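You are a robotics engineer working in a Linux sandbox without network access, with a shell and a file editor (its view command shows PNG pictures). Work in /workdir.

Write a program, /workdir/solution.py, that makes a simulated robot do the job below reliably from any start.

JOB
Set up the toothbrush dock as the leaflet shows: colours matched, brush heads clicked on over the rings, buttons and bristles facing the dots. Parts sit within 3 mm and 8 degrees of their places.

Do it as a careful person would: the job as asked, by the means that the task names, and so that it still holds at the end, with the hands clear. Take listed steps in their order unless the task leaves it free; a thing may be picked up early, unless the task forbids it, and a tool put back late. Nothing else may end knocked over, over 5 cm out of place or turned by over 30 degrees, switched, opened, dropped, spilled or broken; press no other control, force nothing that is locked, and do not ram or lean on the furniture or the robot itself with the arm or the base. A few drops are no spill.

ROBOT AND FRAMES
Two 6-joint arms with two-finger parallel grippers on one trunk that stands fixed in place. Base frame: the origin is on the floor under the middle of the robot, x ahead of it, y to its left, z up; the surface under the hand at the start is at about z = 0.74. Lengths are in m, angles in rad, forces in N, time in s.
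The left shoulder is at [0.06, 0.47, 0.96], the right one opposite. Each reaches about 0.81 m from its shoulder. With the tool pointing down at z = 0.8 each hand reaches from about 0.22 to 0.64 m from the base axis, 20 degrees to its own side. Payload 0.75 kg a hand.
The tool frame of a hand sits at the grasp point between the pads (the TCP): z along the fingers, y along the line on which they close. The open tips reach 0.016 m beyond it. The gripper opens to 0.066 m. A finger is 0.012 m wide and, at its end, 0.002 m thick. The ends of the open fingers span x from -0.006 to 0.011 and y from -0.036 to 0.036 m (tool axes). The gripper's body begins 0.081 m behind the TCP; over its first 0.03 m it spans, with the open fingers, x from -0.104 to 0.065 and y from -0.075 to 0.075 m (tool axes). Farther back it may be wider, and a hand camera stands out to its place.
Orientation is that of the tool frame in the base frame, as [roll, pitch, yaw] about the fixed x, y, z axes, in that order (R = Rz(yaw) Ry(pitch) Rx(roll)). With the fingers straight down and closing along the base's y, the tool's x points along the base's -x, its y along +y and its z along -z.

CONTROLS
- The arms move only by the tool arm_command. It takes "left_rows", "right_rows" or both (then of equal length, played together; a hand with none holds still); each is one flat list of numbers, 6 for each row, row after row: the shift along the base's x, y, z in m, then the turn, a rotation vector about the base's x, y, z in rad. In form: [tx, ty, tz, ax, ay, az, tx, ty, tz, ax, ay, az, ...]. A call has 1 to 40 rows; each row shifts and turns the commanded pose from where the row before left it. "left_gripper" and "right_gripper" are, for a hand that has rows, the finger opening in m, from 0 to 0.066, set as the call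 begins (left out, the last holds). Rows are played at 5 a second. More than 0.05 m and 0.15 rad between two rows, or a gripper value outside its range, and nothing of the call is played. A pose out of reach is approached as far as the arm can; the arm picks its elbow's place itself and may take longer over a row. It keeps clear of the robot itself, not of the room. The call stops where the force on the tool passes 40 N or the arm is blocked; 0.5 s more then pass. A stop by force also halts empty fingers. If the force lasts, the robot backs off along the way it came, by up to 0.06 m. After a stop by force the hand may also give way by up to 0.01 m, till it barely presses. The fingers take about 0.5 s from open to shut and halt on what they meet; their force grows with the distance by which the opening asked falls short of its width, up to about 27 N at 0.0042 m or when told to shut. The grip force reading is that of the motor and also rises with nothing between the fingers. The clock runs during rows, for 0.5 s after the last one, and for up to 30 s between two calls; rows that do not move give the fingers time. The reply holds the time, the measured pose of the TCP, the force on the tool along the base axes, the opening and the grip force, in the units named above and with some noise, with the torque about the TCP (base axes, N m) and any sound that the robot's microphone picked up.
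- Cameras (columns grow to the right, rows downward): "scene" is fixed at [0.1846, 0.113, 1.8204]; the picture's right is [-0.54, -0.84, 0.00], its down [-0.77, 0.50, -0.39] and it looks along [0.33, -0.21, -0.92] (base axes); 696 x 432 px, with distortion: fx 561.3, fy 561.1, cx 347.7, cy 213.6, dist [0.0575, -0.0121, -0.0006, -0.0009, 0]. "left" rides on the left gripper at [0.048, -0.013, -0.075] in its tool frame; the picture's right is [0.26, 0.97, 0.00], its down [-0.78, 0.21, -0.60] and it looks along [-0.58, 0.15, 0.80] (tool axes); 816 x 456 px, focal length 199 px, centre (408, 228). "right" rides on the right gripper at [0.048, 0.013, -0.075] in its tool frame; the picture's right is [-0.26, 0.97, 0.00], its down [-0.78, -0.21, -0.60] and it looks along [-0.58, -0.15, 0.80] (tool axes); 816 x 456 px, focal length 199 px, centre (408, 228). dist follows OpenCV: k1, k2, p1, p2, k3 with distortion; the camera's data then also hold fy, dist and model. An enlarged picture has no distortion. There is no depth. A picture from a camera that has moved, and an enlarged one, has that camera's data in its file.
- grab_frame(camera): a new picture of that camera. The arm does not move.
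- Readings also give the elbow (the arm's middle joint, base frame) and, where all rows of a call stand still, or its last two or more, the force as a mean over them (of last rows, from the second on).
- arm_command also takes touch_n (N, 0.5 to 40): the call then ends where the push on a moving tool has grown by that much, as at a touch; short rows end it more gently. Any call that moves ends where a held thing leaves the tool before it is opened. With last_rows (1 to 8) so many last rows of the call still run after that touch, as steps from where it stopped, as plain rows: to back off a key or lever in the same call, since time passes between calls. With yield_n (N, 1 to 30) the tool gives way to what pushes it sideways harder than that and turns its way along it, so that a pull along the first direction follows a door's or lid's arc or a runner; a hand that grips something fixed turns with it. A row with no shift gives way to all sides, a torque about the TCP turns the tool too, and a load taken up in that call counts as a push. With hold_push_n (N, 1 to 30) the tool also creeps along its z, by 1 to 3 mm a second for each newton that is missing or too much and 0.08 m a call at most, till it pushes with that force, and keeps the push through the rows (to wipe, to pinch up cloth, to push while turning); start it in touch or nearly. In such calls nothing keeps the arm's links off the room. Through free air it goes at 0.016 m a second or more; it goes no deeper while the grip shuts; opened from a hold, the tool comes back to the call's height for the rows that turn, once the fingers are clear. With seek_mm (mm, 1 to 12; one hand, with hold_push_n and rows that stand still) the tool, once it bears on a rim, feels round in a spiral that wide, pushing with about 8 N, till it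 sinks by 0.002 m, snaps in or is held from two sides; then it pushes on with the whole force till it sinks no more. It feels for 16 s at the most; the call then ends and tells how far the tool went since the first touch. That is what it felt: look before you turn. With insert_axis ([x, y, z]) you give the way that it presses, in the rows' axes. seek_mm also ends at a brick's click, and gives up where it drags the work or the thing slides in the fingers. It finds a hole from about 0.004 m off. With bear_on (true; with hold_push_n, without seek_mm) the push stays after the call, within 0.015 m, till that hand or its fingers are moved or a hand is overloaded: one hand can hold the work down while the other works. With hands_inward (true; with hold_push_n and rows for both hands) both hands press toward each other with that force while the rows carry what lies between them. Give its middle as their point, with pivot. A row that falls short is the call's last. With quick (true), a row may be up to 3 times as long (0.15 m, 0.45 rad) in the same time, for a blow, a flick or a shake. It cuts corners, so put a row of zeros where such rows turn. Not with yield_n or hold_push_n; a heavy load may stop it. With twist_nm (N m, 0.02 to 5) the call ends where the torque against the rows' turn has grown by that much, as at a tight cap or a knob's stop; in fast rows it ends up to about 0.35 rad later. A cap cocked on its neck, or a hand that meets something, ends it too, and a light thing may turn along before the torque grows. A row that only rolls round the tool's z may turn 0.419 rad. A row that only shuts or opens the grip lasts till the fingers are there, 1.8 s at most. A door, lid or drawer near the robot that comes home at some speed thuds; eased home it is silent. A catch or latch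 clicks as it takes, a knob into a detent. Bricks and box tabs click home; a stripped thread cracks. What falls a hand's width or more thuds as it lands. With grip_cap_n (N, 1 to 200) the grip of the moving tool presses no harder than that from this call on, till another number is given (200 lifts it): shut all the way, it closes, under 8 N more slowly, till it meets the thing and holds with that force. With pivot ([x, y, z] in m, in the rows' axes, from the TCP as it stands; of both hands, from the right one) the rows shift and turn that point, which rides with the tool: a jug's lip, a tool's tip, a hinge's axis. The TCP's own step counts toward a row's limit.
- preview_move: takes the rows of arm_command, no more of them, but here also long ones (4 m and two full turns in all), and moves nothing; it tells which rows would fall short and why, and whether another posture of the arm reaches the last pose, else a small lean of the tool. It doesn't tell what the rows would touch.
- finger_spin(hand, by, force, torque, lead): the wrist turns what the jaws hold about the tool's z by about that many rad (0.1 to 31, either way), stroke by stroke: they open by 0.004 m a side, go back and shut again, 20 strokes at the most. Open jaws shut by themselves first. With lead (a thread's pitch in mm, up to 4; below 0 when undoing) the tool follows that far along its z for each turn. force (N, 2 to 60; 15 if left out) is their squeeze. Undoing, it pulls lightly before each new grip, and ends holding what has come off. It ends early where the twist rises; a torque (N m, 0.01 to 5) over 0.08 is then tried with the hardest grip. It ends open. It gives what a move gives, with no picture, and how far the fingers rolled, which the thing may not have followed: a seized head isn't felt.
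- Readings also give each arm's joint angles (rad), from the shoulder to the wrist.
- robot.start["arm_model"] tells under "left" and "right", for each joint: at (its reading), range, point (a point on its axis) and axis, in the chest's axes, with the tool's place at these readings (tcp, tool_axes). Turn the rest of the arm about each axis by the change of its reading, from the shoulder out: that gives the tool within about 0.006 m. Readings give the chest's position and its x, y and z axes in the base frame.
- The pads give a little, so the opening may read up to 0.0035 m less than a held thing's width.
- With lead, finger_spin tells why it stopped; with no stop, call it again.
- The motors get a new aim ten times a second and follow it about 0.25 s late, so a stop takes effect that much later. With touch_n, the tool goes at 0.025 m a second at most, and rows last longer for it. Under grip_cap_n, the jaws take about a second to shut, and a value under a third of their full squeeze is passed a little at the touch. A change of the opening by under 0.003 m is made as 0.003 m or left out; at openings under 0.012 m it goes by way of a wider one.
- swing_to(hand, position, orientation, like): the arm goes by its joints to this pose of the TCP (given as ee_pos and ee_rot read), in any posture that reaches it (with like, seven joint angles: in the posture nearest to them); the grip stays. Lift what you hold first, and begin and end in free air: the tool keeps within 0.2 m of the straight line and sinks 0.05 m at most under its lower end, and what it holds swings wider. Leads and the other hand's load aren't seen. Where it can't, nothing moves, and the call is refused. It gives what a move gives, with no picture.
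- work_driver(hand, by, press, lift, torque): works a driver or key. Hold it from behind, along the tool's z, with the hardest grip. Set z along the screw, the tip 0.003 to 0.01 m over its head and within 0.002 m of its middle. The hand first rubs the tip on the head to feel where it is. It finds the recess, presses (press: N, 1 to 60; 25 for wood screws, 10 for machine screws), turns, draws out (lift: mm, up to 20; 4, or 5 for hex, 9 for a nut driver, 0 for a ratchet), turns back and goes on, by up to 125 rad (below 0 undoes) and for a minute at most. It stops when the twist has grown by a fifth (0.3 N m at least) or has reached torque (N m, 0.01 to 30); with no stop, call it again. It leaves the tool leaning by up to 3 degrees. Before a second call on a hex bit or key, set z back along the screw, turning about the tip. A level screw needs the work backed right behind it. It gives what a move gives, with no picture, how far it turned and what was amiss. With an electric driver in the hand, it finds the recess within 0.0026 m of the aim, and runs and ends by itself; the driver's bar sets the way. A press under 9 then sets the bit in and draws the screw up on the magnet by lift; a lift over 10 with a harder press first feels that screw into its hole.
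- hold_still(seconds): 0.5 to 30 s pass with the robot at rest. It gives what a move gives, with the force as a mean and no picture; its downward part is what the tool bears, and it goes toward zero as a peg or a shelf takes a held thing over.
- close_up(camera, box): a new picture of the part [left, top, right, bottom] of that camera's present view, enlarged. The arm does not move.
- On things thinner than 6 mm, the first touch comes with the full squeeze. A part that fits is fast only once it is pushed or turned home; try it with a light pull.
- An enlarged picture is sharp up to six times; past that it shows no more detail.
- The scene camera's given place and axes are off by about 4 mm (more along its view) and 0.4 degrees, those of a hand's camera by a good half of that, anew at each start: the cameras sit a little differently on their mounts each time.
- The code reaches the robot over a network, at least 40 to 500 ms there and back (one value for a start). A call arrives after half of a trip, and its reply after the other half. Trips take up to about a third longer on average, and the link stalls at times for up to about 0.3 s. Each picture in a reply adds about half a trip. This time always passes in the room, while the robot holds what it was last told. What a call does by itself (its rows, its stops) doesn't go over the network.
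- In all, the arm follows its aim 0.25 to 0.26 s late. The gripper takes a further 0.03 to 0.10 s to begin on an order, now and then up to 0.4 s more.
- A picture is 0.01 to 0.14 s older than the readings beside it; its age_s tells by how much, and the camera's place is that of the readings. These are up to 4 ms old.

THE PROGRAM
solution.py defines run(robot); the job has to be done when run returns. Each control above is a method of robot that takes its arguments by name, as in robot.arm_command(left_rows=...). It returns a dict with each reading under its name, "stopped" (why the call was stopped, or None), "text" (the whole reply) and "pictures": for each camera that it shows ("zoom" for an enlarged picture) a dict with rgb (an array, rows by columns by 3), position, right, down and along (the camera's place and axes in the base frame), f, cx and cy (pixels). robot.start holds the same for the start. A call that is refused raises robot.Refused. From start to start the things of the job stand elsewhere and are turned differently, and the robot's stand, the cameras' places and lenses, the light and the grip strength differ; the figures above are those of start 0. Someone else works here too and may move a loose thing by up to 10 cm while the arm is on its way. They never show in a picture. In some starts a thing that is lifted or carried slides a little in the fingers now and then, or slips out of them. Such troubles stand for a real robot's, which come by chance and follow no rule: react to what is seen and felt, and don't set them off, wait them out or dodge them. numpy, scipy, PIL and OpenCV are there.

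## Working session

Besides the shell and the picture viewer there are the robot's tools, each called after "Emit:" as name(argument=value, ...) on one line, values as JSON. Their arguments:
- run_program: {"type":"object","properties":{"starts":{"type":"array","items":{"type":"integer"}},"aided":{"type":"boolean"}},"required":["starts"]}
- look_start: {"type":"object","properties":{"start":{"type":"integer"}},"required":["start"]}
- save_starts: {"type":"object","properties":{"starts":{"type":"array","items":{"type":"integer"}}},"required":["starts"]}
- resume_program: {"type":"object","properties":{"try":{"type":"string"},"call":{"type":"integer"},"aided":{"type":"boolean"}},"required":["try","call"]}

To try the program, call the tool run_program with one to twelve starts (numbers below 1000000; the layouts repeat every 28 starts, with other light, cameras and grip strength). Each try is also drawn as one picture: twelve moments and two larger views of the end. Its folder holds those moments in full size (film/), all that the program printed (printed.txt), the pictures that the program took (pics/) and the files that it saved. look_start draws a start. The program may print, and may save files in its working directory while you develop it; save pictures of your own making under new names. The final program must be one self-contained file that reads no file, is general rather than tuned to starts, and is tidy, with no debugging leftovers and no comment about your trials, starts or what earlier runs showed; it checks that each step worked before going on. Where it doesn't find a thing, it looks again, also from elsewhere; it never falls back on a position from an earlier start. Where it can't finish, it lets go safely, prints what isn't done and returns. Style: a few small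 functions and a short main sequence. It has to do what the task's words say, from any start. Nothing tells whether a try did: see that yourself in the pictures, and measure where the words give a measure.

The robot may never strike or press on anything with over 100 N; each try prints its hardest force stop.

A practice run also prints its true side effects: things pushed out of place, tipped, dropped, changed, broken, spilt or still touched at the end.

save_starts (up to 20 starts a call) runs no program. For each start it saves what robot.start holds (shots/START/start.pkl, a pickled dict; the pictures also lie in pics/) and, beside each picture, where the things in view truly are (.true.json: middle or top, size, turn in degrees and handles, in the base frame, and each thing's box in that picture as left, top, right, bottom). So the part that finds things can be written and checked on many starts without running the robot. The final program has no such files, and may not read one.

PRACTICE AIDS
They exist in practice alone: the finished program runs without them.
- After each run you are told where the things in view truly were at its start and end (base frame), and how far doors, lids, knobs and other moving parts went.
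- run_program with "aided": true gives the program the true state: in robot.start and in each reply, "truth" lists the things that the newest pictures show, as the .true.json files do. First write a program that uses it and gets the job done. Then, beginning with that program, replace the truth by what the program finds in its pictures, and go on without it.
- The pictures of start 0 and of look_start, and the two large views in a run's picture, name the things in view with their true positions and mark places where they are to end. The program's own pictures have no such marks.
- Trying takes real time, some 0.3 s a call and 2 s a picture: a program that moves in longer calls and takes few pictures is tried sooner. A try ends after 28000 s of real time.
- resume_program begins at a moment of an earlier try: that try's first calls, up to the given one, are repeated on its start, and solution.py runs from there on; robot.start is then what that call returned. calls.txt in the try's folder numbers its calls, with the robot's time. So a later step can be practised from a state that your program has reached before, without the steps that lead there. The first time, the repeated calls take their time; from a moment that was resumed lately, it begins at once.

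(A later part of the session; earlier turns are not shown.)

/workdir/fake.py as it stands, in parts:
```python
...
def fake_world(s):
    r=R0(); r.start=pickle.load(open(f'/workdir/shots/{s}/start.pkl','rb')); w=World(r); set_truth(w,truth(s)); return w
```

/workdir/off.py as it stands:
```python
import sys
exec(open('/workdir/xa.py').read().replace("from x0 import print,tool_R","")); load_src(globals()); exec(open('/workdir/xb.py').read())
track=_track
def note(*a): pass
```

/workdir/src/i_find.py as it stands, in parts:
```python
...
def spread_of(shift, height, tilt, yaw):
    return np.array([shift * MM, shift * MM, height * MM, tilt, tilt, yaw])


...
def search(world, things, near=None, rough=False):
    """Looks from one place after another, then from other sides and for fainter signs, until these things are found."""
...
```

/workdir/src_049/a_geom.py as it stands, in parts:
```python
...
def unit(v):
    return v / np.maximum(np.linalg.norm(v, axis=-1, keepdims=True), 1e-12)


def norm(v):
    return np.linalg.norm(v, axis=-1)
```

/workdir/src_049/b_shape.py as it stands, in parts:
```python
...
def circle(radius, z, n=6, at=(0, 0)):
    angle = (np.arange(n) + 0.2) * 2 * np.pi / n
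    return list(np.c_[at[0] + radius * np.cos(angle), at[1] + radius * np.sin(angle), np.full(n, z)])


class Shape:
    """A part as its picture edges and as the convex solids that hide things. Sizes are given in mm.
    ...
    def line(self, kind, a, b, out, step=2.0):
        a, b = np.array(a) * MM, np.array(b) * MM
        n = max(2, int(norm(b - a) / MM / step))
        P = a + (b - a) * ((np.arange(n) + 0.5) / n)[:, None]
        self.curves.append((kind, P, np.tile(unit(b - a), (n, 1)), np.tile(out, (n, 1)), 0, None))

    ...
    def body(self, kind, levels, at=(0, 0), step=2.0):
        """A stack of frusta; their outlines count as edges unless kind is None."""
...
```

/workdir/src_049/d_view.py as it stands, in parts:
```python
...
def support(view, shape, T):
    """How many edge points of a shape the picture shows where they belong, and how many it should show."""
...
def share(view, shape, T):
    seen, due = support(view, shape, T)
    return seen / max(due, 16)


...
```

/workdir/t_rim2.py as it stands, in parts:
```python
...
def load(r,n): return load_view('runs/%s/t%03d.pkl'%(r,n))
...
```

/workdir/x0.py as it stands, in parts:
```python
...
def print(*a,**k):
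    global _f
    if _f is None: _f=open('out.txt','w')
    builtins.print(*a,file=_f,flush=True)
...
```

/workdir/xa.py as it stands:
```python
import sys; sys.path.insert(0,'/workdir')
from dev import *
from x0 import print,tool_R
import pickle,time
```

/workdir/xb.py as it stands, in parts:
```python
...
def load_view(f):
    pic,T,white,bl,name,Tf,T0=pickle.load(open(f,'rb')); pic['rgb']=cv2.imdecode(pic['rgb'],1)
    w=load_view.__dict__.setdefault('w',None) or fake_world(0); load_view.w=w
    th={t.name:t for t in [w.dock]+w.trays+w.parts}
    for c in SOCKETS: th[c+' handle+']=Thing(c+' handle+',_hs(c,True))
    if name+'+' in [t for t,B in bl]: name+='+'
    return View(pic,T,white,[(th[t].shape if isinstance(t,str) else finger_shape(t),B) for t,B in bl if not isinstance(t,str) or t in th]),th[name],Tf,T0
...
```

```bash
cd /workdir && sed -n '/>> teal brush head/,/Trying/p' runs/050_start178/out.txt | grep -v "pick miss" | cut -c1-150 | head -75
```

```text
>> teal brush head right 6.7 teal brush head [ 3.3 -3.3 20.5] lean 50
  t188 c536 head 0.87 [  2.9   0.3   1.3   9.2 -10.    0.4] z3.7 TRUE [ 2.  -1.2 -1.3] dyaw -0.4 tilt 0
  t189 c538 head 0.76 [  0.4  -0.2   0.4   3.2  -6.9 -11.2] z2.8 TRUE [ 1.9 -0.9 -1.6] dyaw 0.2 tilt 0
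  t190 c539 tray 0.66 [ 1.9  1.1  0.4  0.4 -1.5  0.4] z1.0 TRUE [ 4.6 -0.5  1.9] dyaw -179.6 tilt 0
rim 11.7
rim now 10.9
  t191 c541 head 0.75 [-0.4 -0.1 -0.3 -1.3  2.9 -7.7] z2.6 TRUE [ 2.2 -0.9 -1.3] dyaw 0.7 tilt 0
  t192 c543 head 0.71 [-0.6 -0.5  0.1 -2.8  4.9 -3.5] z2.1 TRUE [ 2.6 -0.5 -1.4] dyaw 0.9 tilt 0
width 12.4 14.0
  t193 c549 head 0.82 [ 0.3  0.1  0.1 18.1  1.7  9.8] z1.6 TRUE [ 2.3 -0.5 -1.8] dyaw 0.8 tilt 1
  > 4.1 teal brush head
  t194 c551 head 0.80 [ 0.3 -0.   0.1 -3.7 -1.8  9.1] z1.6 TRUE [ 1.7 -0.2  1.3] dyaw -0.6 tilt 1
turn 0 prom 56 top 41
  t195 c552 head no 0/0/0 col 0.61 z4.7 at [552.1  21.9 930.4] yaw -105 tilt 1 lead 0 TRUE [ 1.8 -0.2  1.6] dyaw -0.7 tilt 1
  t196 c553 head 0.81 [ 0.  -0.  -0.1 -1.3  0.4  8.3] z1.6 TRUE [ 0.8 -0.4  1.2] dyaw -0.2 tilt 1
  t197 c554 teal handle 0.69 [ 0.5 -0.4  0.6  0.4 -4.1  5.4] z2.6 TRUE [4.7 1.  1.5] dyaw -0.0 tilt 0
  h 22.0 [-0.2 -1.3 21.6 -8.2 11.6  2.3] [-5.9, -7.4, -1.4]
  t198 c557 head 0.84 [ 0.1 -0.  -0.   0.1 -3.   6.2] z1.6 TRUE [ 1.7 -0.1  1.2] dyaw -1.2 tilt 1
  t199 c558 teal handle 0.74 [-0.1  0.1 -0.2 -0.5 -0.2  5.5] z2.4 TRUE [4.7 0.9 1.7] dyaw -0.0 tilt 0
  h 20.7 [ 0.2 -0.4 22.2 -8.4  4.8  4.2] [-1.9, -1.2, 1.2]
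  h 17.5 [ -0.9   0.6  17.9 -10.1   7.1   4.8] [-0.3, -0.3, 1.9]
  h 17.5 [-1.5  1.5 15.9 -9.5  7.3  9.4] [2.2, 3.6, 3.4]
  h 17.5 [ -1.7   0.7  16.1 -16.2  11.6  12.5] [-0.4, 0.0, -3.3]
  h 17.5 [  0.1   0.2  19.3 -12.3  10.6  12. ] [2.3, 1.8, -1.8]
  h 14.3 [ 1.2  0.5 15.8 -3.4 -1.2 13.3] [3.6, 5.5, 8.0]
  h 11.1 [  3.2   1.6  15.7   8.8 -19.4  11.7] [4.1, 5.2, 10.5]
  t200 c566 head 0.83 [ 0.2  0.1  0.1  0.4 -1.7  5.4] z1.6 TRUE [ 0.8 -0.1  1.6] dyaw -1.7 tilt 1
  t201 c567 teal handle 0.71 [  1.    0.2   0.6 -12.9  12.6   6.5] z2.2 TRUE [4.8 0.7 1.2] dyaw -0.1 tilt 2
attempt 0 head [  0.5   0.1  15.6  22.9 -35.8  18.2]
  h 21.0 [ 0.3 -1.9 21.9  6.7 -1.7 -7.5] [1.3, 2.1, 2.1]
  t202 c571 head 0.83 [-0.1 -0.1 -0.1 -1.2 -3.2  4.2] z1.6 TRUE [ 1.1 -0.2  1.6] dyaw -1.6 tilt 2
  t203 c572 teal handle 0.79 [ -1.   -0.2  -0.8  13.1 -11.4   3.6] z2.3 TRUE [4.7 0.9 2. ] dyaw 0.1 tilt 0
  h 17.5 [ 0.4  1.3 18.1 -7.  10.2  1.3] [5.9, 8.0, -0.6]
  h 17.5 [-0.5  1.3 16.4 -8.  11.7  3.1] [5.3, 8.6, -0.3]
  h 17.5 [-0.4 -0.3 16.2 -9.1 10.9  3.3] [6.1, 8.4, -0.6]
  h 14.3 [ 1.7 -1.5 15.8 -7.9  5.5  5.6] [-3.5, -4.7, 4.5]
  h 11.1 [ 2.3 -1.1 15.8 -8.   0.6  5.1] [0.2, 0.1, 3.0]
  t204 c578 head 0.84 [ 0.2  0.1  0.  -0.3 -1.4  3.5] z1.6 TRUE [ 0.8 -0.2  1.8] dyaw -1.3 tilt 1
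  t205 c579 teal handle 0.73 [ 0.5  0.1  0.4 -3.2 -1.4  5. ] z2.2 TRUE [5.3 0.6 1.6] dyaw 0.0 tilt 0
attempt 1 head [ 1.8 -0.9 15.7 -3.9  1.5 11.6]
  h 21.0 [ 0.1 -1.3 15.5 -4.2  3.9 -4.9] [0.0, 0.5, 1.6]
  t206 c583 head 0.84 [ 0.  -0.  -0.  -0.2 -2.5  2.9] z1.6 TRUE [ 0.9 -0.2  1.8] dyaw -1.6 tilt 1
  t207 c584 teal handle 0.74 [-0.3  0.  -0.1  3.6 -1.2  4.4] z2.2 TRUE [4.7 0.8 1.6] dyaw 0.0 tilt 0
  h 17.5 [-1.  -0.6 18.9 -9.3  4.3  4.8] [0.0, -0.1, -3.3]
  h 17.5 [-0.1  0.1 19.6 -3.2  3.4 -0.1] [-6.2, -6.2, 0.1]
  h 14.3 [ 1.2 -0.8 15.6 -4.3  2.4 -2.3] [0.9, 1.3, 2.3]
  h 11.1 [ 1.7 -0.3 15.7 -2.1  0.1  0.4] [0.3, -0.4, 4.5]
  t208 c589 head 0.83 [ 0.1  0.   0.   0.2 -1.6  1.9] z1.6 TRUE [0.5 0.  1.8] dyaw -1.9 tilt 1
  t209 c590 teal handle 0.73 [ 0.7 -0.   0.1 -5.3  2.8  4.2] z2.2 TRUE [4.8 0.5 1.5] dyaw 0.1 tilt 1
attempt 2 head [ 0.9 -0.2 15.6  4.2 -7.6  4.1]
  h 21.0 [-1.  -2.2 17.1 -6.5  2.   3.3] [1.2, 2.5, 2.3]
  t210 c594 head 0.81 [ 0.2  0.1  0.   0.6 -0.7  2.8] z1.6 TRUE [1.2 0.2 1.8] dyaw -2.1 tilt 2
  t211 c595 teal handle 0.76 [-0.7 -0.1 -0.1  5.1 -1.9  4.8] z2.2 TRUE [4.7 1.  1.7] dyaw 0.0 tilt 0
  h 17.5 [ 0.4 -0.3 19.  -8.9  3.5  6.8] [-5.7, -6.4, -0.8]
  h 14.3 [ 1.7 -0.9 16.4 -6.1 -2.2  0.7] [1.0, 2.3, 1.8]
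  h 11.1 [ 2.6 -0.6 15.7 -2.1 -7.1 -1.4] [1.4, 0.4, 3.3]
  t212 c599 head 0.84 [-0.2 -0.1 -0.1 -0.9  0.3  1.4] z1.6 TRUE [ 1.1 -0.4  2. ] dyaw -2.6 tilt 1
  t213 c600 teal handle 0.73 [ 0.7  0.3  0.1 -2.   2.1  7.9] z2.2 TRUE [4.8 0.5 1.6] dyaw -0.2 tilt 0
attempt 3 head [  1.4  -0.7  15.6  -1.8 -11.6  -0.6]
  h 21.0 [-1.2 -1.5 18.8 -8.4  1.6 -6.2] [6.8, 8.0, -0.4]
  t214 c604 head 0.84 [ 0.3  0.1  0.1  0.4 -1.  -0.2] z1.6 TRUE [ 1.3 -0.1  0.8] dyaw -2.4 tilt 2
  t215 c605 teal handle 0.74 [-0.6 -0.2  0.1  2.5 -3.   6.8] z2.3 TRUE [4.7 0.9 1.5] dyaw -0.1 tilt 0
  h 17.5 [-1.1  0.4 15.8 -8.7  5.6  2.4] [-2.2, -3.7, -1.0]
  h 14.3 [-1.   0.4 15.6 -8.6  5.6  4.4] [1.7, 2.5, 2.9]
  h 11.1 [ 0.4  1.1 15.4 -6.4 -2.9 10.7] [4.5, 5.5, 8.1]
  h 7.9 [  2.1   1.4  15.4  -2.3 -16.2  12.6] [2.9, 4.6, 8.8]
  t216 c610 head 0.87 [-0.2 -0.1 -0.1 -1.8  0.5  2.1] z1.6 TRUE [ 1.6 -0.2  1.9] dyaw -2.6 tilt 1
  t217 c611 teal handle 0.79 [ 0.7 -0.2  0.  -7.2 12.7  6.1] z2.2 TRUE [5.1 0.5 1.4] dyaw -0.1 tilt 1
attempt 4 head [ -1.    0.7  15.5   3.5 -29.3  15.8]
  h 21.0 [-0.1 -2.8 19.5 -0.3 -2.1 -1.9] [1.6, 3.1, 1.6]
  t218 c615 head 0.84 [-0.1 -0.  -0.  -0.1 -1.4 -0.9] z1.6 TRUE [1.  0.  1.9] dyaw -2.6 tilt 2
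  t219 c616 teal handle 0.79 [-0.9 -0.1 -0.4  6.3 -9.4  6.5] z2.3 TRUE [4.6 1.1 1.9] dyaw -0.1 tilt 0
  h 17.5 [ 1.9 -1.4 18.8 -5.4  5.5 -8.6] [0.2, -0.2, 1.3]
  h 17.5 [ 0.4 -0.7 17.6 -5.6  5.3 -9. ] [1.3, 1.9, 1.8]
  h 14.3 [-0.3  0.9 15.9 -2.7  5.6 -2.1] [1.1, 0.1, 4.4]
```

```bash
cd /workdir && cat > t_bias.py <<'E'
import re,glob,pickle,numpy as np,sys
np.set_printoptions(precision=1,suppress=True,linewidth=170)
rows=[]
for f in sorted(glob.glob('runs/04[2-9]*/out.txt')+glob.glob('runs/05*/out.txt')):
    L=open(f).read().split('\n'); d=f[:-7]; lean=side=None
    for i,l in enumerate(L):
        m=re.match(r'>> .* (left|right) .* lean (\d+)',l)
        if m: side,lean=m[1],int(m[2])
        m=re.match(r'attempt (\d+) head \[(.*)\]',l)
        if m:
            o=np.array(m[2].split(),float)
            if not 2<o[2]<11.5: continue
            ts=[re.match(r'  t(\d+) c\d+ (head|\w+ handle)',x) for x in L[i-3:i]]; ts=[t for t in ts if t]
            if len(ts)<2 or ts[-1][2]=='head' or ts[-2][2]!='head': continue
            h=pickle.load(open(d+'t%s.pkl'%ts[-2][1],'rb')); b=pickle.load(open(d+'t%s.pkl'%ts[-1][1],'rb'))
            eye=h[1][:3,3]; v=h[5][:3,3]-eye; dz=v[2]; v[2]=0; dist=np.linalg.norm(v); v/=dist; s=np.cross([0,0,1],v)
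            # head axis at the height of the shaft tip
            Th,Tb=h[5],b[5]; tip=Tb[:3,:3]@[0,0,.149]+Tb[:3,3]; loc=np.linalg.inv(Th)@np.r_[tip,1]; e=-Th[:3,:3]@[loc[0],loc[1],0]*1e3
            az=np.degrees(np.arctan2(*(Th[:3,:3].T@v)[1::-1]))
            rows.append((d[5:-1],side,lean,int(m[1]),e@v,e@s,o[2],az,dist*1e3,dz*1e3,ts[-2][1]))
for lean in sorted({r[2] for r in rows}):
  for side in('left','right'):
    R=np.array([r[3:10] for r in rows if r[2]==lean and r[1]==side])
    if len(R): print(lean,side,len(R),'attempts %.1f'%R[:,0].mean(),'along %.2f+-%.2f'%(R[:,1].mean(),R[:,1].std()),'across %.2f+-%.2f'%(R[:,2].mean(),R[:,2].std()),'d',R[:,5:].mean(0))
for r in sorted(rows,key=lambda r:-abs(r[4]))[:22]: print(*[('%.1f'%x if isinstance(x,float) else x) for x in r])
pickle.dump(rows,open('bias.pkl','wb'))
E
python3 t_bias.py
```

```text
15 left 4 attempts 0.0 along -0.17+-0.82 across 0.21+-0.17 d [ 66.  -82.3]
15 right 73 attempts 0.2 along 0.72+-0.48 across -0.07+-0.21 d [ 65.5 -81.4]
30 right 55 attempts 0.6 along 1.22+-0.61 across -0.03+-0.25 d [ 82.2 -62.5]
40 right 17 attempts 0.6 along 1.38+-0.95 across -0.00+-0.21 d [ 90.  -45.5]
50 right 2 attempts 2.5 along 3.07+-0.05 across -0.06+-0.01 d [ 97.  -33.6]
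050_start178 right 50 5 3.1 -0.0 9.7 123.2 97.8 -33.8 252
043_start122 right 50 0 3.0 -0.1 11.3 145.7 96.2 -33.3 210
049_start144 right 30 3 2.9 -0.1 7.9 -144.0 82.2 -66.6 263
050_start172 right 40 1 2.6 -0.1 9.8 -140.0 91.2 -48.0 173
050_start172 right 30 3 2.4 -0.1 9.5 -141.4 84.3 -63.6 202
050_start144 right 30 3 2.3 -0.1 9.2 -144.0 82.2 -66.4 230
049_start147 right 40 0 -2.2 -0.1 7.9 19.5 85.7 -45.4 195
043_start112 right 15 0 2.0 -0.1 2.5 30.9 66.6 -82.2 428
049_start148 right 40 0 1.9 -0.0 11.0 37.4 91.6 -48.6 166
042_start90 right 40 1 1.9 0.0 10.8 124.4 89.3 -48.2 180
049_start167 right 30 0 1.9 0.2 10.0 -159.3 80.1 -60.2 167
050_start187 right 40 0 1.8 0.3 9.4 127.8 84.8 -43.3 200
050_start173 right 30 0 1.8 -0.1 4.4 -144.5 82.0 -62.4 191
043_start112 right 30 0 1.8 0.3 10.7 -36.0 79.8 -63.3 378
042_start69 right 30 0 1.8 0.4 10.4 125.9 80.9 -56.2 191
043_start112 right 30 4 1.8 0.2 11.1 19.2 81.7 -63.9 411
043_start126 right 30 0 1.8 -0.3 10.2 36.5 79.8 -64.4 214
043_start138 right 30 0 1.7 0.0 11.2 48.9 85.5 -61.8 206
043_start138 right 40 0 1.7 -0.3 8.5 51.9 94.2 -40.8 189
049_start152 right 30 0 1.7 0.1 9.9 -38.0 81.8 -61.2 329
050_start178 right 40 1 1.7 0.1 9.1 125.7 90.0 -48.2 273
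049_start148 right 30 0 1.7 -0.3 10.8 53.7 84.0 -64.1 200
```

```bash
cd /workdir && cat > t_bias2.py <<'E'
exec(open('off.py').read())
import re,glob
w=fake_world(0); H=[p for p in w.parts if p.kind=='head'][0].shape; B=[p for p in w.parts if p.kind=='handle'][0].shape
print(H.middle*1e3,B.middle*1e3)
rows=[]
for f in sorted(glob.glob('runs/04[2-9]*/out.txt')+glob.glob('runs/05*/out.txt')):
    L=open(f).read().split('\n'); d=f[:-7]; lean=side=None; fresh=False
    for i,l in enumerate(L):
        m=re.match(r'>> .*brush head (left|right) .* lean (\d+)',l)
        if m: side,lean,fresh=m[1],int(m[2]),True
        if fresh and l.startswith('  h 22.0'):
            fresh=False
            ts=[re.match(r'  t(\d+) c\d+ (head|\w+ handle).*TRUE \[(.*)\] dyaw',x) for x in L[i+1:i+3]]
            if not all(ts) or ts[0][2]!='head' or ts[1][2]=='head': continue
            h=pickle.load(open(d+'t%s.pkl'%ts[0][1],'rb')); b=pickle.load(open(d+'t%s.pkl'%ts[1][1],'rb'))
            eh,eb=(np.array(t[3].split(),float) for t in ts)
            if norm(eh-eb)>9: continue
            eh=eh+h[5][:3,:3]@(H.middle*1e3-[0,-1.95,40])
            eye=h[1][:3,3]; v=unit((h[5][:3,3]-eye)*[1,1,0]); s=np.cross(UP,v); e=eb-eh
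            az=np.degrees(np.arctan2(*(h[5][:3,:3].T@v)[1::-1]))
            rows.append((d[5:-1],side,lean,e@v,e@s,e[2],az,(h[5][:3,2]@v)*1e3,(b[5][:3,2]@v)*1e3,ts[0][1]))
for lean in sorted({r[2] for r in rows}):
    R=np.array([r[3:9] for r in rows if r[2]==lean])
    print(lean,len(R),'mean',R.mean(0),'sd',R.std(0))
for lo in range(-180,180,45):
    R=np.array([r[3:9] for r in rows if lo<=r[6]<lo+45])
    if len(R): print('az',lo,len(R),'mean',R.mean(0),'sd',R.std(0))
for r in sorted(rows,key=lambda r:-abs(r[3]))[:12]: print(*[('%.1f'%x if isinstance(x,float) else x) for x in r])
pickle.dump(rows,open('bias2.pkl','wb'))
E
python3 t_bias2.py
```

```text
[ 0.  0. 40.] [ 0.  0. 74.]
15 78 mean [ 0.9 -0.1  0.5 -7.   8.3  6.1] sd [ 0.7  0.5  0.9 94.6  9.3  7.9]
20 1 mean [ 0.8 -0.1 -4.9 -7.2 -0.2 -5.8] sd [0. 0. 0. 0. 0. 0.]
30 59 mean [ 1.1  0.1  0.6 26.7  5.1  2.9] sd [ 0.9  0.6  0.6 97.8  8.9  7.3]
40 20 mean [ 2.1  0.   0.5 64.   6.2  1.8] sd [ 0.6  0.4  0.6 78.5  9.5  5.1]
50 2 mean [  2.    0.5   0.1 135.1   9.6  -0.4] sd [ 0.4  0.6  0.4 10.8  0.9  1.3]
az -180 14 mean [   1.6    0.    -0.  -150.7    9.9    5.6] sd [ 0.5  0.4  0.4 11.8  7.3  6.3]
az -135 26 mean [   0.7   -0.1    0.6 -123.6   12.1    8.9] sd [0.9 0.3 1.3 6.7 9.7 8. ]
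az -90 5 mean [  0.5  -0.2   0.5 -63.6  14.3  11.5] sd [0.8 0.7 0.3 7.  6.4 3.8]
az -45 4 mean [  0.6   0.1  -0.8 -29.7   4.6   1.4] sd [ 0.7  0.4  2.3 13.   7.4 12.5]
az 0 35 mean [ 0.9  0.   0.6 32.3  5.6  3. ] sd [ 0.9  0.5  0.8  5.7 10.3  9.1]
az 45 29 mean [ 1.3  0.1  0.8 52.9  2.8  2.4] sd [0.6 0.6 0.5 3.  8.8 6.1]
az 90 44 mean [  1.5  -0.    0.3 118.8   5.4   2.6] sd [0.7 0.5 0.5 7.7 7.1 4.9]
az 135 3 mean [  2.1   0.3   0.1 146.3  11.1   5. ] sd [0.4 0.3 0.3 5.8 1.9 4.8]
042_start75 right 40 3.1 0.3 0.1 107.8 1.2 -0.3 186
042_start75 right 40 2.8 -0.7 0.4 110.2 -3.1 2.7 203
050_start144 right 40 2.7 -0.5 -0.7 -142.9 14.7 9.0 179
043_start112 right 30 -2.7 -0.3 3.1 19.0 -17.0 -5.7 393
050_start178 right 40 2.6 -0.2 -0.4 126.0 3.3 -3.0 267
050_start194 right 40 2.5 -0.1 1.6 57.0 12.6 2.6 180
042_start104 right 30 2.5 0.0 0.3 -178.8 21.6 20.2 197
049_start144 right 40 2.4 0.5 -0.0 153.6 13.7 2.3 177
050_start187 right 40 2.4 0.4 1.0 109.6 6.7 1.0 181
043_start122 right 50 2.4 -0.1 -0.3 145.8 10.5 0.9 208
043_start138 right 40 2.3 -0.1 0.6 51.6 -14.5 -7.5 187
043_start130 right 40 2.2 0.2 1.1 52.8 -1.5 0.3 179
```

```bash
cd /workdir && cat > t_bias3.py <<'E'
import re,glob,pickle,numpy as np,sys,collections
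np.set_printoptions(precision=2,suppress=True,linewidth=170)
G=collections.defaultdict(list)
for f in sorted(glob.glob('runs/04[2-9]*/out.txt')+glob.glob('runs/05*/out.txt')):
    L=open(f).read().split('\n'); d=f[:-7]; lean=side=None
    for i,l in enumerate(L):
        m=re.match(r'>> .* (left|right) .* lean (\d+)',l)
        if m: side,lean=m[1],int(m[2])
        m=re.match(r'(attempt \d+|placed) (?:\w+ )?(head|handle|ring|timer|beaker) .*\[(.*)\]',l)
        if m and ' spot ' not in l:
            o=np.array(m[3].split(),float)
            if abs(o[2])>4 or np.linalg.norm(o[:2])>4: continue
            ts=[re.match(r'  t(\d+) c\d+ ',x) for x in L[i-4:i] if ' no 0/0' not in x]; ts=[t for t in ts if t]
            if len(ts)<2: continue
            a,b=[pickle.load(open(d+'t%s.pkl'%t[1],'rb')) for t in ts[-2:]]
            if m[1]=='placed': a,b=b,a
            if m[2] not in a[4] or a[4]==b[4]: continue
            v=a[5][:3,3]-a[1][:3,3]; h=np.linalg.norm(v[:2]); u=v[:2]/h
            G[m[2],m[1][:3],lean].append((o[:2]@u,o[1]*u[0]-o[0]*u[1],o[2],h*1e3,v[2]*1e3))
for k in sorted(G):
    R=np.array(G[k])
    if len(R)>4: print(k,len(R),'med',np.median(R,0),'sd',R.std(0)[:3])
E
python3 t_bias3.py; sed -n '/^def handle_shape/,/^def head_shape/p' src/c_parts.py; sed -n '/^class Seat/,$p' src/c_parts.py; cat src/b_shape.py
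```

```text
('beaker', 'att', 30) 23 med [   0.71    0.09   -0.3    80.56 -116.75] sd [0.54 0.51 0.21]
('beaker', 'att', 50) 5 med [  1.5   -0.72   0.1   92.42 -86.88] sd [0.83 0.55 0.38]
('beaker', 'att', 62) 6 med [  1.3   -0.1   -0.15  94.91 -47.55] sd [0.44 0.52 0.77]
('beaker', 'pla', 30) 23 med [   0.76    0.     -0.7   102.41 -155.17] sd [0.44 0.51 0.26]
('beaker', 'pla', 50) 5 med [   1.75   -0.17   -0.9   126.04 -118.28] sd [0.47 0.26 0.19]
('beaker', 'pla', 62) 6 med [  0.53   0.03  -0.35 132.42 -69.45] sd [0.83 0.48 0.24]
('handle', 'att', 15) 13 med [   1.31    0.06    0.2    66.22 -158.58] sd [0.84 0.32 0.2 ]
('handle', 'att', 30) 124 med [   1.14    0.      0.1    81.63 -125.2 ] sd [1.11 0.34 0.51]
('handle', 'att', 40) 17 med [   0.85    0.05    0.2    88.7  -108.15] sd [1.04 0.3  0.27]
('handle', 'pla', 15) 13 med [  -0.04    0.05    0.1    76.98 -203.55] sd [0.55 0.29 0.22]
('handle', 'pla', 30) 127 med [   0.2     0.04    0.    103.3  -165.26] sd [0.75 0.29 0.19]
('handle', 'pla', 40) 17 med [   0.19    0.01   -0.1   117.31 -144.31] sd [0.76 0.24 0.17]
('head', 'att', 15) 15 med [  1.43  -0.11   3.1   67.01 -80.82] sd [0.49 0.2  0.5 ]
('head', 'pla', 15) 76 med [   0.44   -0.01   -1.4    73.66 -127.23] sd [1.24 0.31 1.42]
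('head', 'pla', 30) 59 med [   1.03    0.05   -0.1   102.81 -103.55] sd [1.26 0.17 0.9 ]
('head', 'pla', 40) 19 med [  1.    -0.05  -0.2  121.67 -81.37] sd [0.68 0.17 0.67]
('ring', 'att', 15) 23 med [ -0.13  -0.13   0.    65.79 -79.32] sd [0.85 0.27 0.79]
('ring', 'att', 30) 123 med [ -0.08   0.06   0.3   82.85 -60.5 ] sd [0.73 0.29 0.62]
('ring', 'att', 40) 12 med [ -0.74  -0.06   0.7   89.05 -45.72] sd [1.34 0.28 0.63]
('ring', 'pla', 15) 23 med [  -0.34   -0.06    0.1    76.28 -123.01] sd [0.56 0.26 0.64]
('ring', 'pla', 30) 124 med [ -0.21   0.01   0.4  102.75 -99.1 ] sd [0.55 0.25 0.51]
('ring', 'pla', 40) 12 med [  0.04  -0.15   0.35 117.01 -82.1 ] sd [0.45 0.26 0.31]
('timer', 'att', 40) 30 med [   1.19   -0.12    0.8    89.52 -109.39] sd [0.78 0.47 0.28]
('timer', 'att', 50) 8 med [  0.92  -0.37  -0.65  96.5  -93.26] sd [0.85 0.54 1.42]
('timer', 'pla', 40) 31 med [   1.23   -0.13   -0.1   116.77 -144.67] sd [0.56 0.28 0.26]
('timer', 'pla', 50) 7 med [   0.71   -0.12    0.4   129.11 -121.27] sd [0.69 0.3  0.18]
def handle_shape(colour, ringed=False):
    s, face = Shape(), pose(turn=(np.pi / 2, 0, 0))
    s.body(colour, [(0, 12.83, 10.87, 7.9), (118, 12.88, 10.93, 8)])
    s.body(colour, [(119.5, 9.88), (125, 8.76)], step=1)
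    s.body("any", [(134.5, 1.85), (148, 1.85)], step=0.7)
    s.rim(colour, (1.3, 12.83, 10.87, 7.9), end=-1)
    s.rim("any", (118, 12.88, 10.93, 8))
    s.rim("any", (11.3, 5.6, 25.25, 5.59), (0, 78.2), frame=face)
    s.rim("dark", (12, 4), (0, 94.4), frame=face, step=1.2)
    if ringed:
        s.body(colour, [(125.4, 8.75), (132.5, 8.75)], step=0.8)
        s.rim("any", (132.5, 8.75), step=0.9)
        s.rim("any", (132.3, 5.3), step=0.9)
    else:
        s.body("any", [(125, 5), (132.3, 5)], step=0.7)
        s.rim("any", (125, 8.76), step=1.3)
        s.rim("any", (125, 5), end=-1, step=1)
        s.rim("any", (132.3, 5), step=1)
    s.mark(colour, circle(7, 20, 2) + circle(7, 45, 3) + circle(7, 112, 3) + [(0, 0, 8), (0, 0, 120)],
           circle(26, 60, 4) + [(0, 0, -20), (0, 0, 150)])
    return s


def ring_shape(colour):
    s = Shape()
    s.body(colour, [(0.4, 8.75), (7.5, 8.75)], step=0.8)
    s.rim(colour, (0.4, 8.75), end=-1, step=0.8)
    s.rim(colour, (7.5, 8.75), end=1, step=0.8)
    s.rim("any", (7.3, 5.3), step=1)
    s.mark(colour, circle(7, 5), circle(18, 4))
    return s


def head_shape():
class Seat:
    """A place on a base for one of some parts.

    The way in has this depth and gets tight at entry; within play of its end the part settles by itself."""

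    def __init__(self, name, base, at, depth, parts, entry=None, play=5.3):
        self.name, self.base, self.at, self.depth, self.parts = name, base, pose(np.array(at) * MM), depth * MM, parts
        self.entry, self.play, self.part = (entry or depth) * MM, play * MM, None

    @property
    def T(self):
        if self.base is None:
            return self.at
        return None if self.base.T is None else self.base.T @ self.at

    def fill(self, part, T):
        """From now on the part moves with the base; a ring becomes part of its handle's shape."""
        self.part = part
        part.put(T, self.base)
        if part.kind == "ring":
            self.base.shape = handle_shape(part.name.split()[0], ringed=True)
            part.put(None)


def leaflet_steps(dock):
    """The seats, grouped by the leaflet's steps."""
    once = standing(1)
    handle_grips = [(z, width, 9.5, turns, cost) for width, turns in ((26, (90, 270)), (22, (0, 180)))
                    for z, cost in ((106, 2.5), (90, 0.5), (76, 0), (58, 0.5))]
    handles = {c: Part(c + " handle", handle_shape(c), once + lying(11), handle_grips, keyed=True) for c in SOCKETS}
    rings = {c: Part(c + " ring", ring_shape(c), once + lying(8.75, turns=4), [(4, 17.5, 3.5, ANY_TURN, 0)]) for c in SOCKETS}
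    heads = [Part("head", head_shape(), standing(8) + lying(7, (90, 270)), COLLAR_GRIPS, keyed=True) for _ in SOCKETS]
    beaker = Part("beaker", beaker_shape(), once + lying(25), [(z, 50, 9.5, ANY_TURN, 0) for z in (68, 50)], squeeze=10)
    timer = Part("timer", timer_shape(), once + lying(10), [(74, 20, 7.5, ANY_TURN, 0)])
    return [[Seat(c + " handle", dock, (x, 6, 22), 20, [handles[c]]) for c, x in SOCKETS.items()],
            [Seat(c + " ring", handles[c], (0, 0, 125), 24, [rings[c]], entry=8.5, play=2.7) for c in SOCKETS],
            [Seat(c + " brush head", handles[c], (0, 0, 133), 16, heads, play=9) for c in SOCKETS],
            [Seat("beaker", dock, (110, 0, 22), 8, [beaker]), Seat("timer", dock, (-126, 6, 22), 14, [timer])]]


# ---------------------------------------------------------------- shapes

def section(level, at, angle):
    """Points of a rounded rectangle (z, half x, half y, corner radius; mm) with these outward normals."""
    z, a, b, r = level if len(level) == 4 else (level[0],) + (level[1],) * 3
    c, s = np.cos(angle), np.sin(angle)
    return np.c_[at[0] + (a - r) * np.sign(c) + r * c, at[1] + (b - r) * np.sign(s) + r * s, z + 0 * c] * MM


def circle(radius, z, n=6, at=(0, 0)):
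    angle = (np.arange(n) + 0.2) * 2 * np.pi / n
    return list(np.c_[at[0] + radius * np.cos(angle), at[1] + radius * np.sin(angle), np.full(n, z)])


class Shape:
    """A part as its picture edges and as the convex solids that hide things. Sizes are given in mm.

    Each edge has a kind: what lies on its inner side (a colour, 'light', 'dark' or 'any')."""
    FACETS = np.arange(16) * np.pi / 8 + 1e-6
    AROUND = np.arange(360) * DEG + 1e-6

    def __init__(self):
        self.curves, self.walls, self.solids, self.blocks, self.corners, self.marks = [], [], [], [], [], []

    def line(self, kind, a, b, out, step=2.0):
        a, b = np.array(a) * MM, np.array(b) * MM
        n = max(2, int(norm(b - a) / MM / step))
        P = a + (b - a) * ((np.arange(n) + 0.5) / n)[:, None]
        self.curves.append((kind, P, np.tile(unit(b - a), (n, 1)), np.tile(out, (n, 1)), 0, None))

    def rim(self, kind, level, at=(0, 0), end=0, frame=None, step=2.0):
        """A closed edge. At a top or bottom end (1, -1) it only counts in the outline, on a side's frame only from the front."""
        ring = section(level, at, np.r_[self.AROUND, 1e-6])
        way = np.r_[0, np.cumsum(norm(np.diff(ring, axis=0)))]
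        n = max(20, int(way[-1] / MM / step))
        s = (np.arange(n) + 0.5) / n * way[-1]
        P = np.array([np.interp(s, way, ring[:, i]) for i in range(3)]).T
        angle = np.interp(s, way, np.arange(361) * DEG)
        out = np.c_[np.cos(angle), np.sin(angle), 0 * angle]
        along = np.cross(UP, out)
        if frame is not None:
            P, along, out = apply(frame, P), along @ frame[:3, :3].T, out @ frame[:3, :3].T
        self.curves.append((kind, P, along, out, end, frame))

    def body(self, kind, levels, at=(0, 0), step=2.0):
        """A stack of frusta; their outlines count as edges unless kind is None."""
        for low, high in zip(levels, levels[1:]):
            A, B = section(low, at, self.FACETS), section(high, at, self.FACETS)
            N = self.wall_normals(A, B, self.FACETS)
            self.solids.append((np.r_[N, [UP, -UP]], np.r_[(N * A).sum(1), B[0, 2], -A[0, 2]]))
            half = (np.maximum(A.max(0), B.max(0)) - np.r_[at, 0] * MM)[:2]
            self.blocks.append([*np.multiply(at, MM), *half, max(low[-1], high[-1]) * MM, A[0, 2], B[0, 2]])
            if kind:
                A, B = section(low, at, self.AROUND), section(high, at, self.AROUND)
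                self.walls.append((kind, A, B, self.wall_normals(A, B, self.AROUND), step))

    def hull(self, corners):
        self.corners.append(np.array(corners) * MM)
        planes = np.unique(ConvexHull(self.corners[-1]).equations.round(7), axis=0)
        self.solids.append((planes[:, :3], -planes[:, 3]))

    def mark(self, kind, inside, outside):
        """Points that show this colour from all sides, and points around that should not."""
        for points, weight in ((inside, 1), (outside, -0.8)):
            self.marks += [(kind, np.array(p) * MM, weight / len(points)) for p in points]

    @property
    def tints(self):
        return {kind for kind, _, _ in self.marks}

    @property
    def heart(self):
        """The middle of the coloured marks."""
        return np.mean([p for _, p, weight in self.marks if weight > 0], 0)

    def distance(self, P):
        """How far points (own frame) lie outside the solids."""
        found = np.full(P.shape[:-1], np.inf)
        for x, y, a, b, r, low, high in self.blocks:
            u, v = np.abs(P[..., 0] - x) - (a - r), np.abs(P[..., 1] - y) - (b - r)
            side = np.hypot(np.maximum(u, 0), np.maximum(v, 0)) - r
            end = np.maximum(low - P[..., 2], P[..., 2] - high)
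            found = np.minimum(found, np.hypot(np.maximum(side, 0), np.maximum(end, 0)) + np.minimum(np.maximum(side, end), 0))
        return found

    def points(self, margin=0.0):
        """Points all round the solids."""
        return np.concatenate([section(np.array([z, a + margin, b + margin, r + margin]) / MM, (x / MM, y / MM), self.FACETS)
                               for x, y, a, b, r, low, high in self.blocks for z in (low - margin, high + margin)])

    @property
    def middle(self):
        return UP * max(block[6] for block in self.blocks) / 2

    def balls(self):
        """Spheres (x, y, z, radius) that fill the solids."""
        found = []
        for x, y, a, b, _, low, high in self.blocks:
            r = max(a, b)
            inset = min(r, (high - low) / 2)
            found += [(x, y, z, r) for z in np.linspace(low + inset, high - inset, 1 + int((high - low) / max(r, 0.008)))]
        return np.array(found)

    @staticmethod
    def wall_normals(A, B, angle):
        return unit(np.cross(np.c_[-np.sin(angle), np.cos(angle), 0 * angle], B - A))

    def edges(self, eye):
        """Kinds, points, tangents and outward directions of the edges seen from eye (own frame), fewer where seen end on."""
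        found = []
        for kind, P, along, out, end, frame in self.curves:
            keep = ((eye - P) * out).sum(1) * (eye - P)[:, 2] * end <= 0
            if frame is not None:
                keep &= unit(eye - P) @ frame[:3, 2] > 0.2
            found.append((kind, P[keep], along[keep], out[keep] + end * UP))
        for kind, A, B, N, step in self.walls:
            facing = ((eye - A) * N).sum(1) > 0
            for i in np.flatnonzero(facing != np.roll(facing, 1)):
                n = max(2, int(norm(B[i] - A[i]) / MM / step))
                P = A[i] + (B[i] - A[i]) * ((np.arange(n) + 0.5) / n)[:, None]
                found.append((kind, P, np.tile(unit(B[i] - A[i]), (n, 1)), np.tile(N[i], (n, 1))))
        kinds = np.concatenate([np.full(len(f[1]), f[0], "U8") for f in found])
        P, along, out = (np.concatenate([f[i] for f in found]) for i in (1, 2, 3))
        across = np.minimum(1.5 * norm(np.cross(along, unit(P - eye))), 1)
        keep = (np.diff(np.cumsum(across).round(), prepend=0) > 0) & ~self.hides(eye, P, -0.35 * MM)
        return kinds[keep], P[keep], along[keep], out[keep]

    def hides(self, eye, P, margin):
        """Which points lie behind the solids, grown by margin, as seen from eye (own frame)."""
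        hidden = np.zeros(len(P), bool)
        for N, d in self.solids:
            rate = (P - eye) @ N.T
            t = (d + margin - N @ eye) / np.where(np.abs(rate) < 1e-12, 1e-12, rate)
            enter = np.where(rate < 0, t, 0).max(1)
            hidden |= enter < np.minimum(np.where(rate >= 0, t, 1).min(1), 1)
        return hidden
```

```bash
cd /workdir && cat > t_bias4.py <<'E'
import re,glob,pickle,numpy as np,sys,collections,cv2
np.set_printoptions(precision=2,suppress=True,linewidth=170)
R=[]
for f in sorted(glob.glob('runs/04[2-9]*/out.txt')+glob.glob('runs/05*/out.txt')):
    L=open(f).read().split('\n'); d=f[:-7]; lean=side=None
    for i,l in enumerate(L):
        m=re.match(r'>> .* (left|right) .* lean (\d+)',l)
        if m: side,lean=m[1],int(m[2])
        m=re.match(r'attempt (\d+) head \[(.*)\]',l)
        if m:
            j=i-1
            while not L[j].startswith('  h '): j-=1
            k=j
            while L[k].startswith('  h '): k-=1
            hs=[(float(x.split()[1]),np.array(re.search(r'\[(.*?)\]',x)[1].split(),float)) for x in L[k+1:j+1]]
            pre=[o for h,o in hs if h>16]; post=[o for h,o in hs if h<16]
            t=re.match(r'  t(\d+) c\d+ head',L[k-1])
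            if not pre or not post or not t: continue
            a=pickle.load(open(d+'t%s.pkl'%t[1],'rb')); v=(a[5][:3,3]-a[1][:3,3])[:2]; u=v/np.linalg.norm(v); s=np.array([-u[1],u[0]])
            ok=float(m[2].split()[2])<13
            R.append((lean,ok,pre[-1][:2]@u,pre[-1][:2]@s,pre[-1][2],post[0][:2]@u,post[0][:2]@s,post[0][2]))
R=np.array(R); print(len(R),R[:,1].mean())
im=np.full((640,1280,3),255,np.uint8)
for n,c in enumerate((2,5)):
    for g in range(-4,5): cv2.line(im,(640*n+320+g*70,0),(640*n+320+g*70,640),(200,200,200) if g else (0,0,0)); cv2.line(im,(640*n,320+g*70),(640*n+640,320+g*70),(200,200,200) if g else (0,0,0))
    for r in R:
        p=(int(640*n+320+r[c]*70),int(320-r[c+1]*70)); col=(0,160,0) if r[1] else (0,0,255)
        cv2.circle(im,p,{15:3,20:3,30:5}.get(int(r[0]),8),col,-1 if r[0]<40 else 2)
cv2.imwrite('v/a.png',im)
for lean in (15,30,40,50):
    for ok in (1,0):
        Q=R[(R[:,0]==lean)&(R[:,1]==ok)]
        if len(Q): print(lean,ok,len(Q),Q[:,2:].mean(0),Q[:,2:].std(0))
E
python3 t_bias4.py
```

```text
235 0.6723404255319149
15 1 78 [-0.06  0.03 17.24  0.11  0.02 14.43] [0.43 0.44 1.29 0.54 0.6  1.32]
15 0 12 [-0.23 -0.02 17.57 -0.24 -0.06 15.79] [0.26 0.37 1.28 0.64 0.73 0.41]
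30 1 57 [ 0.09  0.06 17.51  0.1   0.2  14.3 ] [0.39 0.4  1.28 0.62 0.7  1.47]
30 0 43 [-0.06  0.02 17.37  0.61  0.01 16.12] [0.52 0.63 1.51 0.64 0.75 1.03]
40 1 20 [-0.05 -0.08 16.91 -0.16 -0.33 13.95] [0.22 0.37 1.37 0.65 0.65 1.37]
40 0 10 [-0.14  0.13 17.83  0.42 -0.11 15.65] [0.33 0.46 1.76 0.55 0.96 0.48]
50 1 2 [ 0.87 -0.63 15.7   1.03  0.28 15.  ] [1.04 0.02 2.   0.61 0.25 1.7 ]
50 0 12 [-0.04 -0.1  17.84  0.67 -0.39 15.88] [0.57 0.56 1.21 0.93 0.88 0.33]
```

View /workdir/v/a.png

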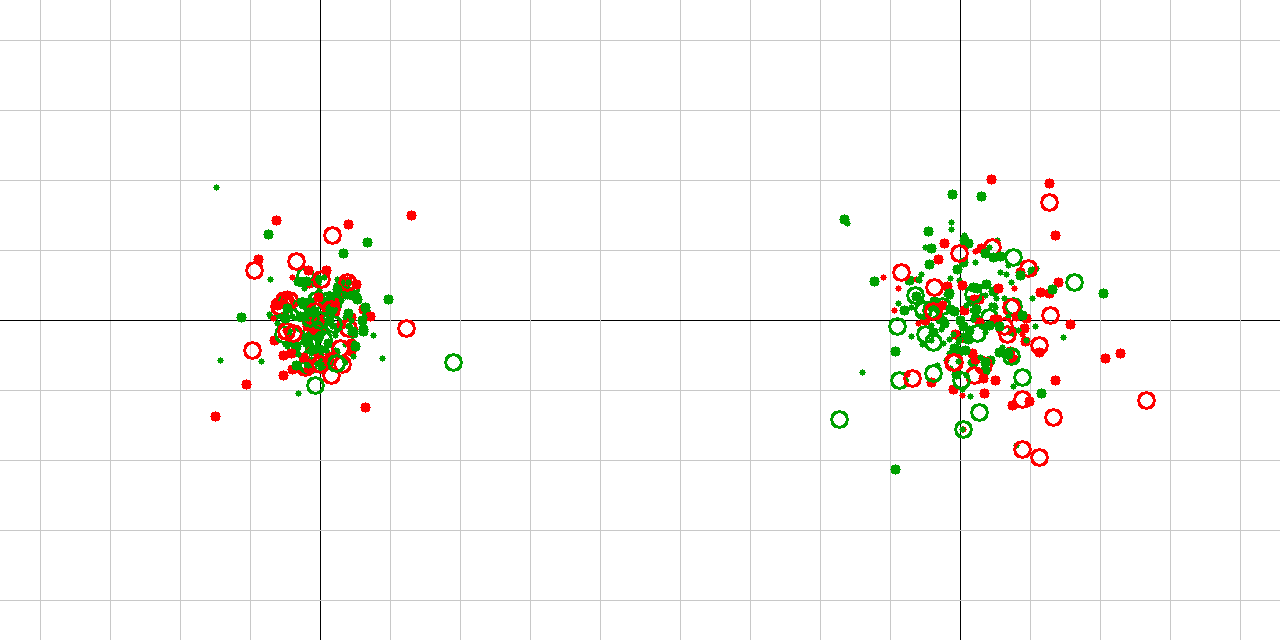

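```bash
cd /workdir && cat > t_bias5.py <<'E'
exec(open('off.py').read())
rows=pickle.load(open('bias2.pkl','rb')); rows=[r for r in rows if r[2]>=40]+[r for r in rows if r[2]==30][::3]+[r for r in rows if r[2]==15][::4]
def hs(dr=0,dn=0,top=0,bot=0,dp=0):
    s, tufts, at = Shape(), (4, 4.66, 1), (0, -6.8)
    s.body("any", [(bot, 6.92+dr), (16, 6.98+dr), (26, 6.32+dr), (36, 3.73+dn), (58+top, 3.03+dn)], step=1)
    s.rim("any", (bot, 6.92+dr), end=-1, step=0.7)
    s.body("any", [(59+top, 5.4+dp, 2.4, 2), (78.5+top, 4.87+dp, 2.5, 1.5), (80+top, 4, 1.3, 1.2)], step=1)
    s.rim("any", (80+top, 4, 1.3, 1.2), end=1, step=0.8)
    s.body("sky", [(60.2+top, *tufts), (78.1+top, *tufts)], at, step=1)
    s.rim("sky", (60.2+top, *tufts), at, end=-1, step=0.7)
    s.rim("sky", (78.1+top, *tufts), at, end=1, step=0.7)
    return s
S={'now':hs(),'dr-.1':hs(-.1),'dr-.1dn-.05':hs(-.1,-.05),'dr+.1':hs(.1),'top-.8':hs(top=-.8),'top+.8':hs(top=.8),'bot.5':hs(bot=.5),'bot-.5':hs(bot=-.5)}
out={k:[] for k in S}
for r in rows:
    v,th,T,T0=load_view('runs/%s/t%s.pkl'%(r[0],r[-1])); v.blockers=[b for b in v.blockers if b[0] is not th.shape and getattr(b[0],'tag','')!='head']
    u=unit((T[:3,3]-v.eye)*[1,1,0]); base=None
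    for k,s in S.items():
        F=T
        for _ in range(2): F=fit(v,s,F,spread_of(3,3,.04,.03),(3,2,2))
        if base is None: base=F
        g=gap(base,F); out[k].append((r[2],r[3]+g[:3]@u*1e3+gap(T,base)[:3]@u*1e3,g[2]*1e3,support(v,s,F)[0],share(v,s,F)))
np.set_printoptions(precision=2)
for k,o in out.items():
    o=np.array(o); print(k.ljust(12),*['| %d: %.2f+-%.2f dz %.2f'%(l,o[m,1].mean(),o[m,1].std(),o[m,2].mean()) for l,m in ((15,o[:,0]==15),(30,o[:,0]==30),(40,o[:,0]>=40))],o[:,3:].mean(0))
E
python3 t_bias5.py
```

```text
now          | 15: 1.10+-0.57 dz 0.00 | 30: 1.14+-0.49 dz 0.00 | 40: 2.02+-0.55 dz 0.00 [160.06   0.8 ]
dr-.1        | 15: 0.96+-0.56 dz 0.03 | 30: 1.00+-0.49 dz -0.00 | 40: 1.81+-0.57 dz 0.02 [162.44   0.81]
dr-.1dn-.05  | 15: 0.96+-0.55 dz 0.03 | 30: 1.00+-0.50 dz 0.01 | 40: 1.76+-0.59 dz 0.04 [162.84   0.81]
dr+.1        | 15: 1.23+-0.54 dz -0.01 | 30: 1.29+-0.48 dz -0.00 | 40: 2.20+-0.59 dz -0.02 [156.84   0.79]
top-.8       | 15: 0.75+-0.60 dz 0.50 | 30: 0.45+-0.55 dz 0.48 | 40: 0.98+-0.78 dz 0.58 [149.05   0.75]
top+.8       | 15: 1.53+-0.59 dz -0.55 | 30: 1.98+-0.59 dz -0.67 | 40: 3.03+-0.72 dz -0.57 [160.45   0.81]
bot.5        | 15: 0.73+-0.56 dz 0.02 | 30: 0.57+-0.49 dz -0.04 | 40: 1.20+-0.51 dz -0.07 [159.44   0.8 ]
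bot-.5       | 15: 1.47+-0.57 dz -0.01 | 30: 1.71+-0.49 dz 0.04 | 40: 2.86+-0.53 dz 0.07 [160.52   0.81]
```

```bash
cd /workdir && sed -i 's/s.body("any", \[(bot, 6.92+dr)/s.body("any", [(0, 6.92+dr)/; s/^S={.*/S={"now":hs(),"a":hs(-.1,-.03,bot=.7),"b":hs(-.1,-.03,bot=1.0),"c":hs(-.15,-.05,bot=.9),"d":hs(-.2,-.05,bot=.7)}/' t_bias5.py && python3 t_bias5.py
```

```text
now          | 15: 1.10+-0.57 dz 0.00 | 30: 1.14+-0.49 dz 0.00 | 40: 2.02+-0.55 dz 0.00 [160.06   0.8 ]
a            | 15: 0.44+-0.55 dz 0.05 | 30: 0.19+-0.50 dz -0.05 | 40: 0.65+-0.51 dz -0.05 [162.34   0.8 ]
b            | 15: 0.21+-0.55 dz 0.06 | 30: -0.18+-0.51 dz -0.07 | 40: 0.17+-0.52 dz -0.10 [162.32   0.8 ]
c            | 15: 0.23+-0.56 dz 0.06 | 30: -0.13+-0.51 dz -0.06 | 40: 0.16+-0.53 dz -0.06 [162.66   0.8 ]
d            | 15: 0.33+-0.58 dz 0.07 | 30: 0.05+-0.51 dz -0.05 | 40: 0.37+-0.56 dz -0.02 [163.06   0.8 ]
```

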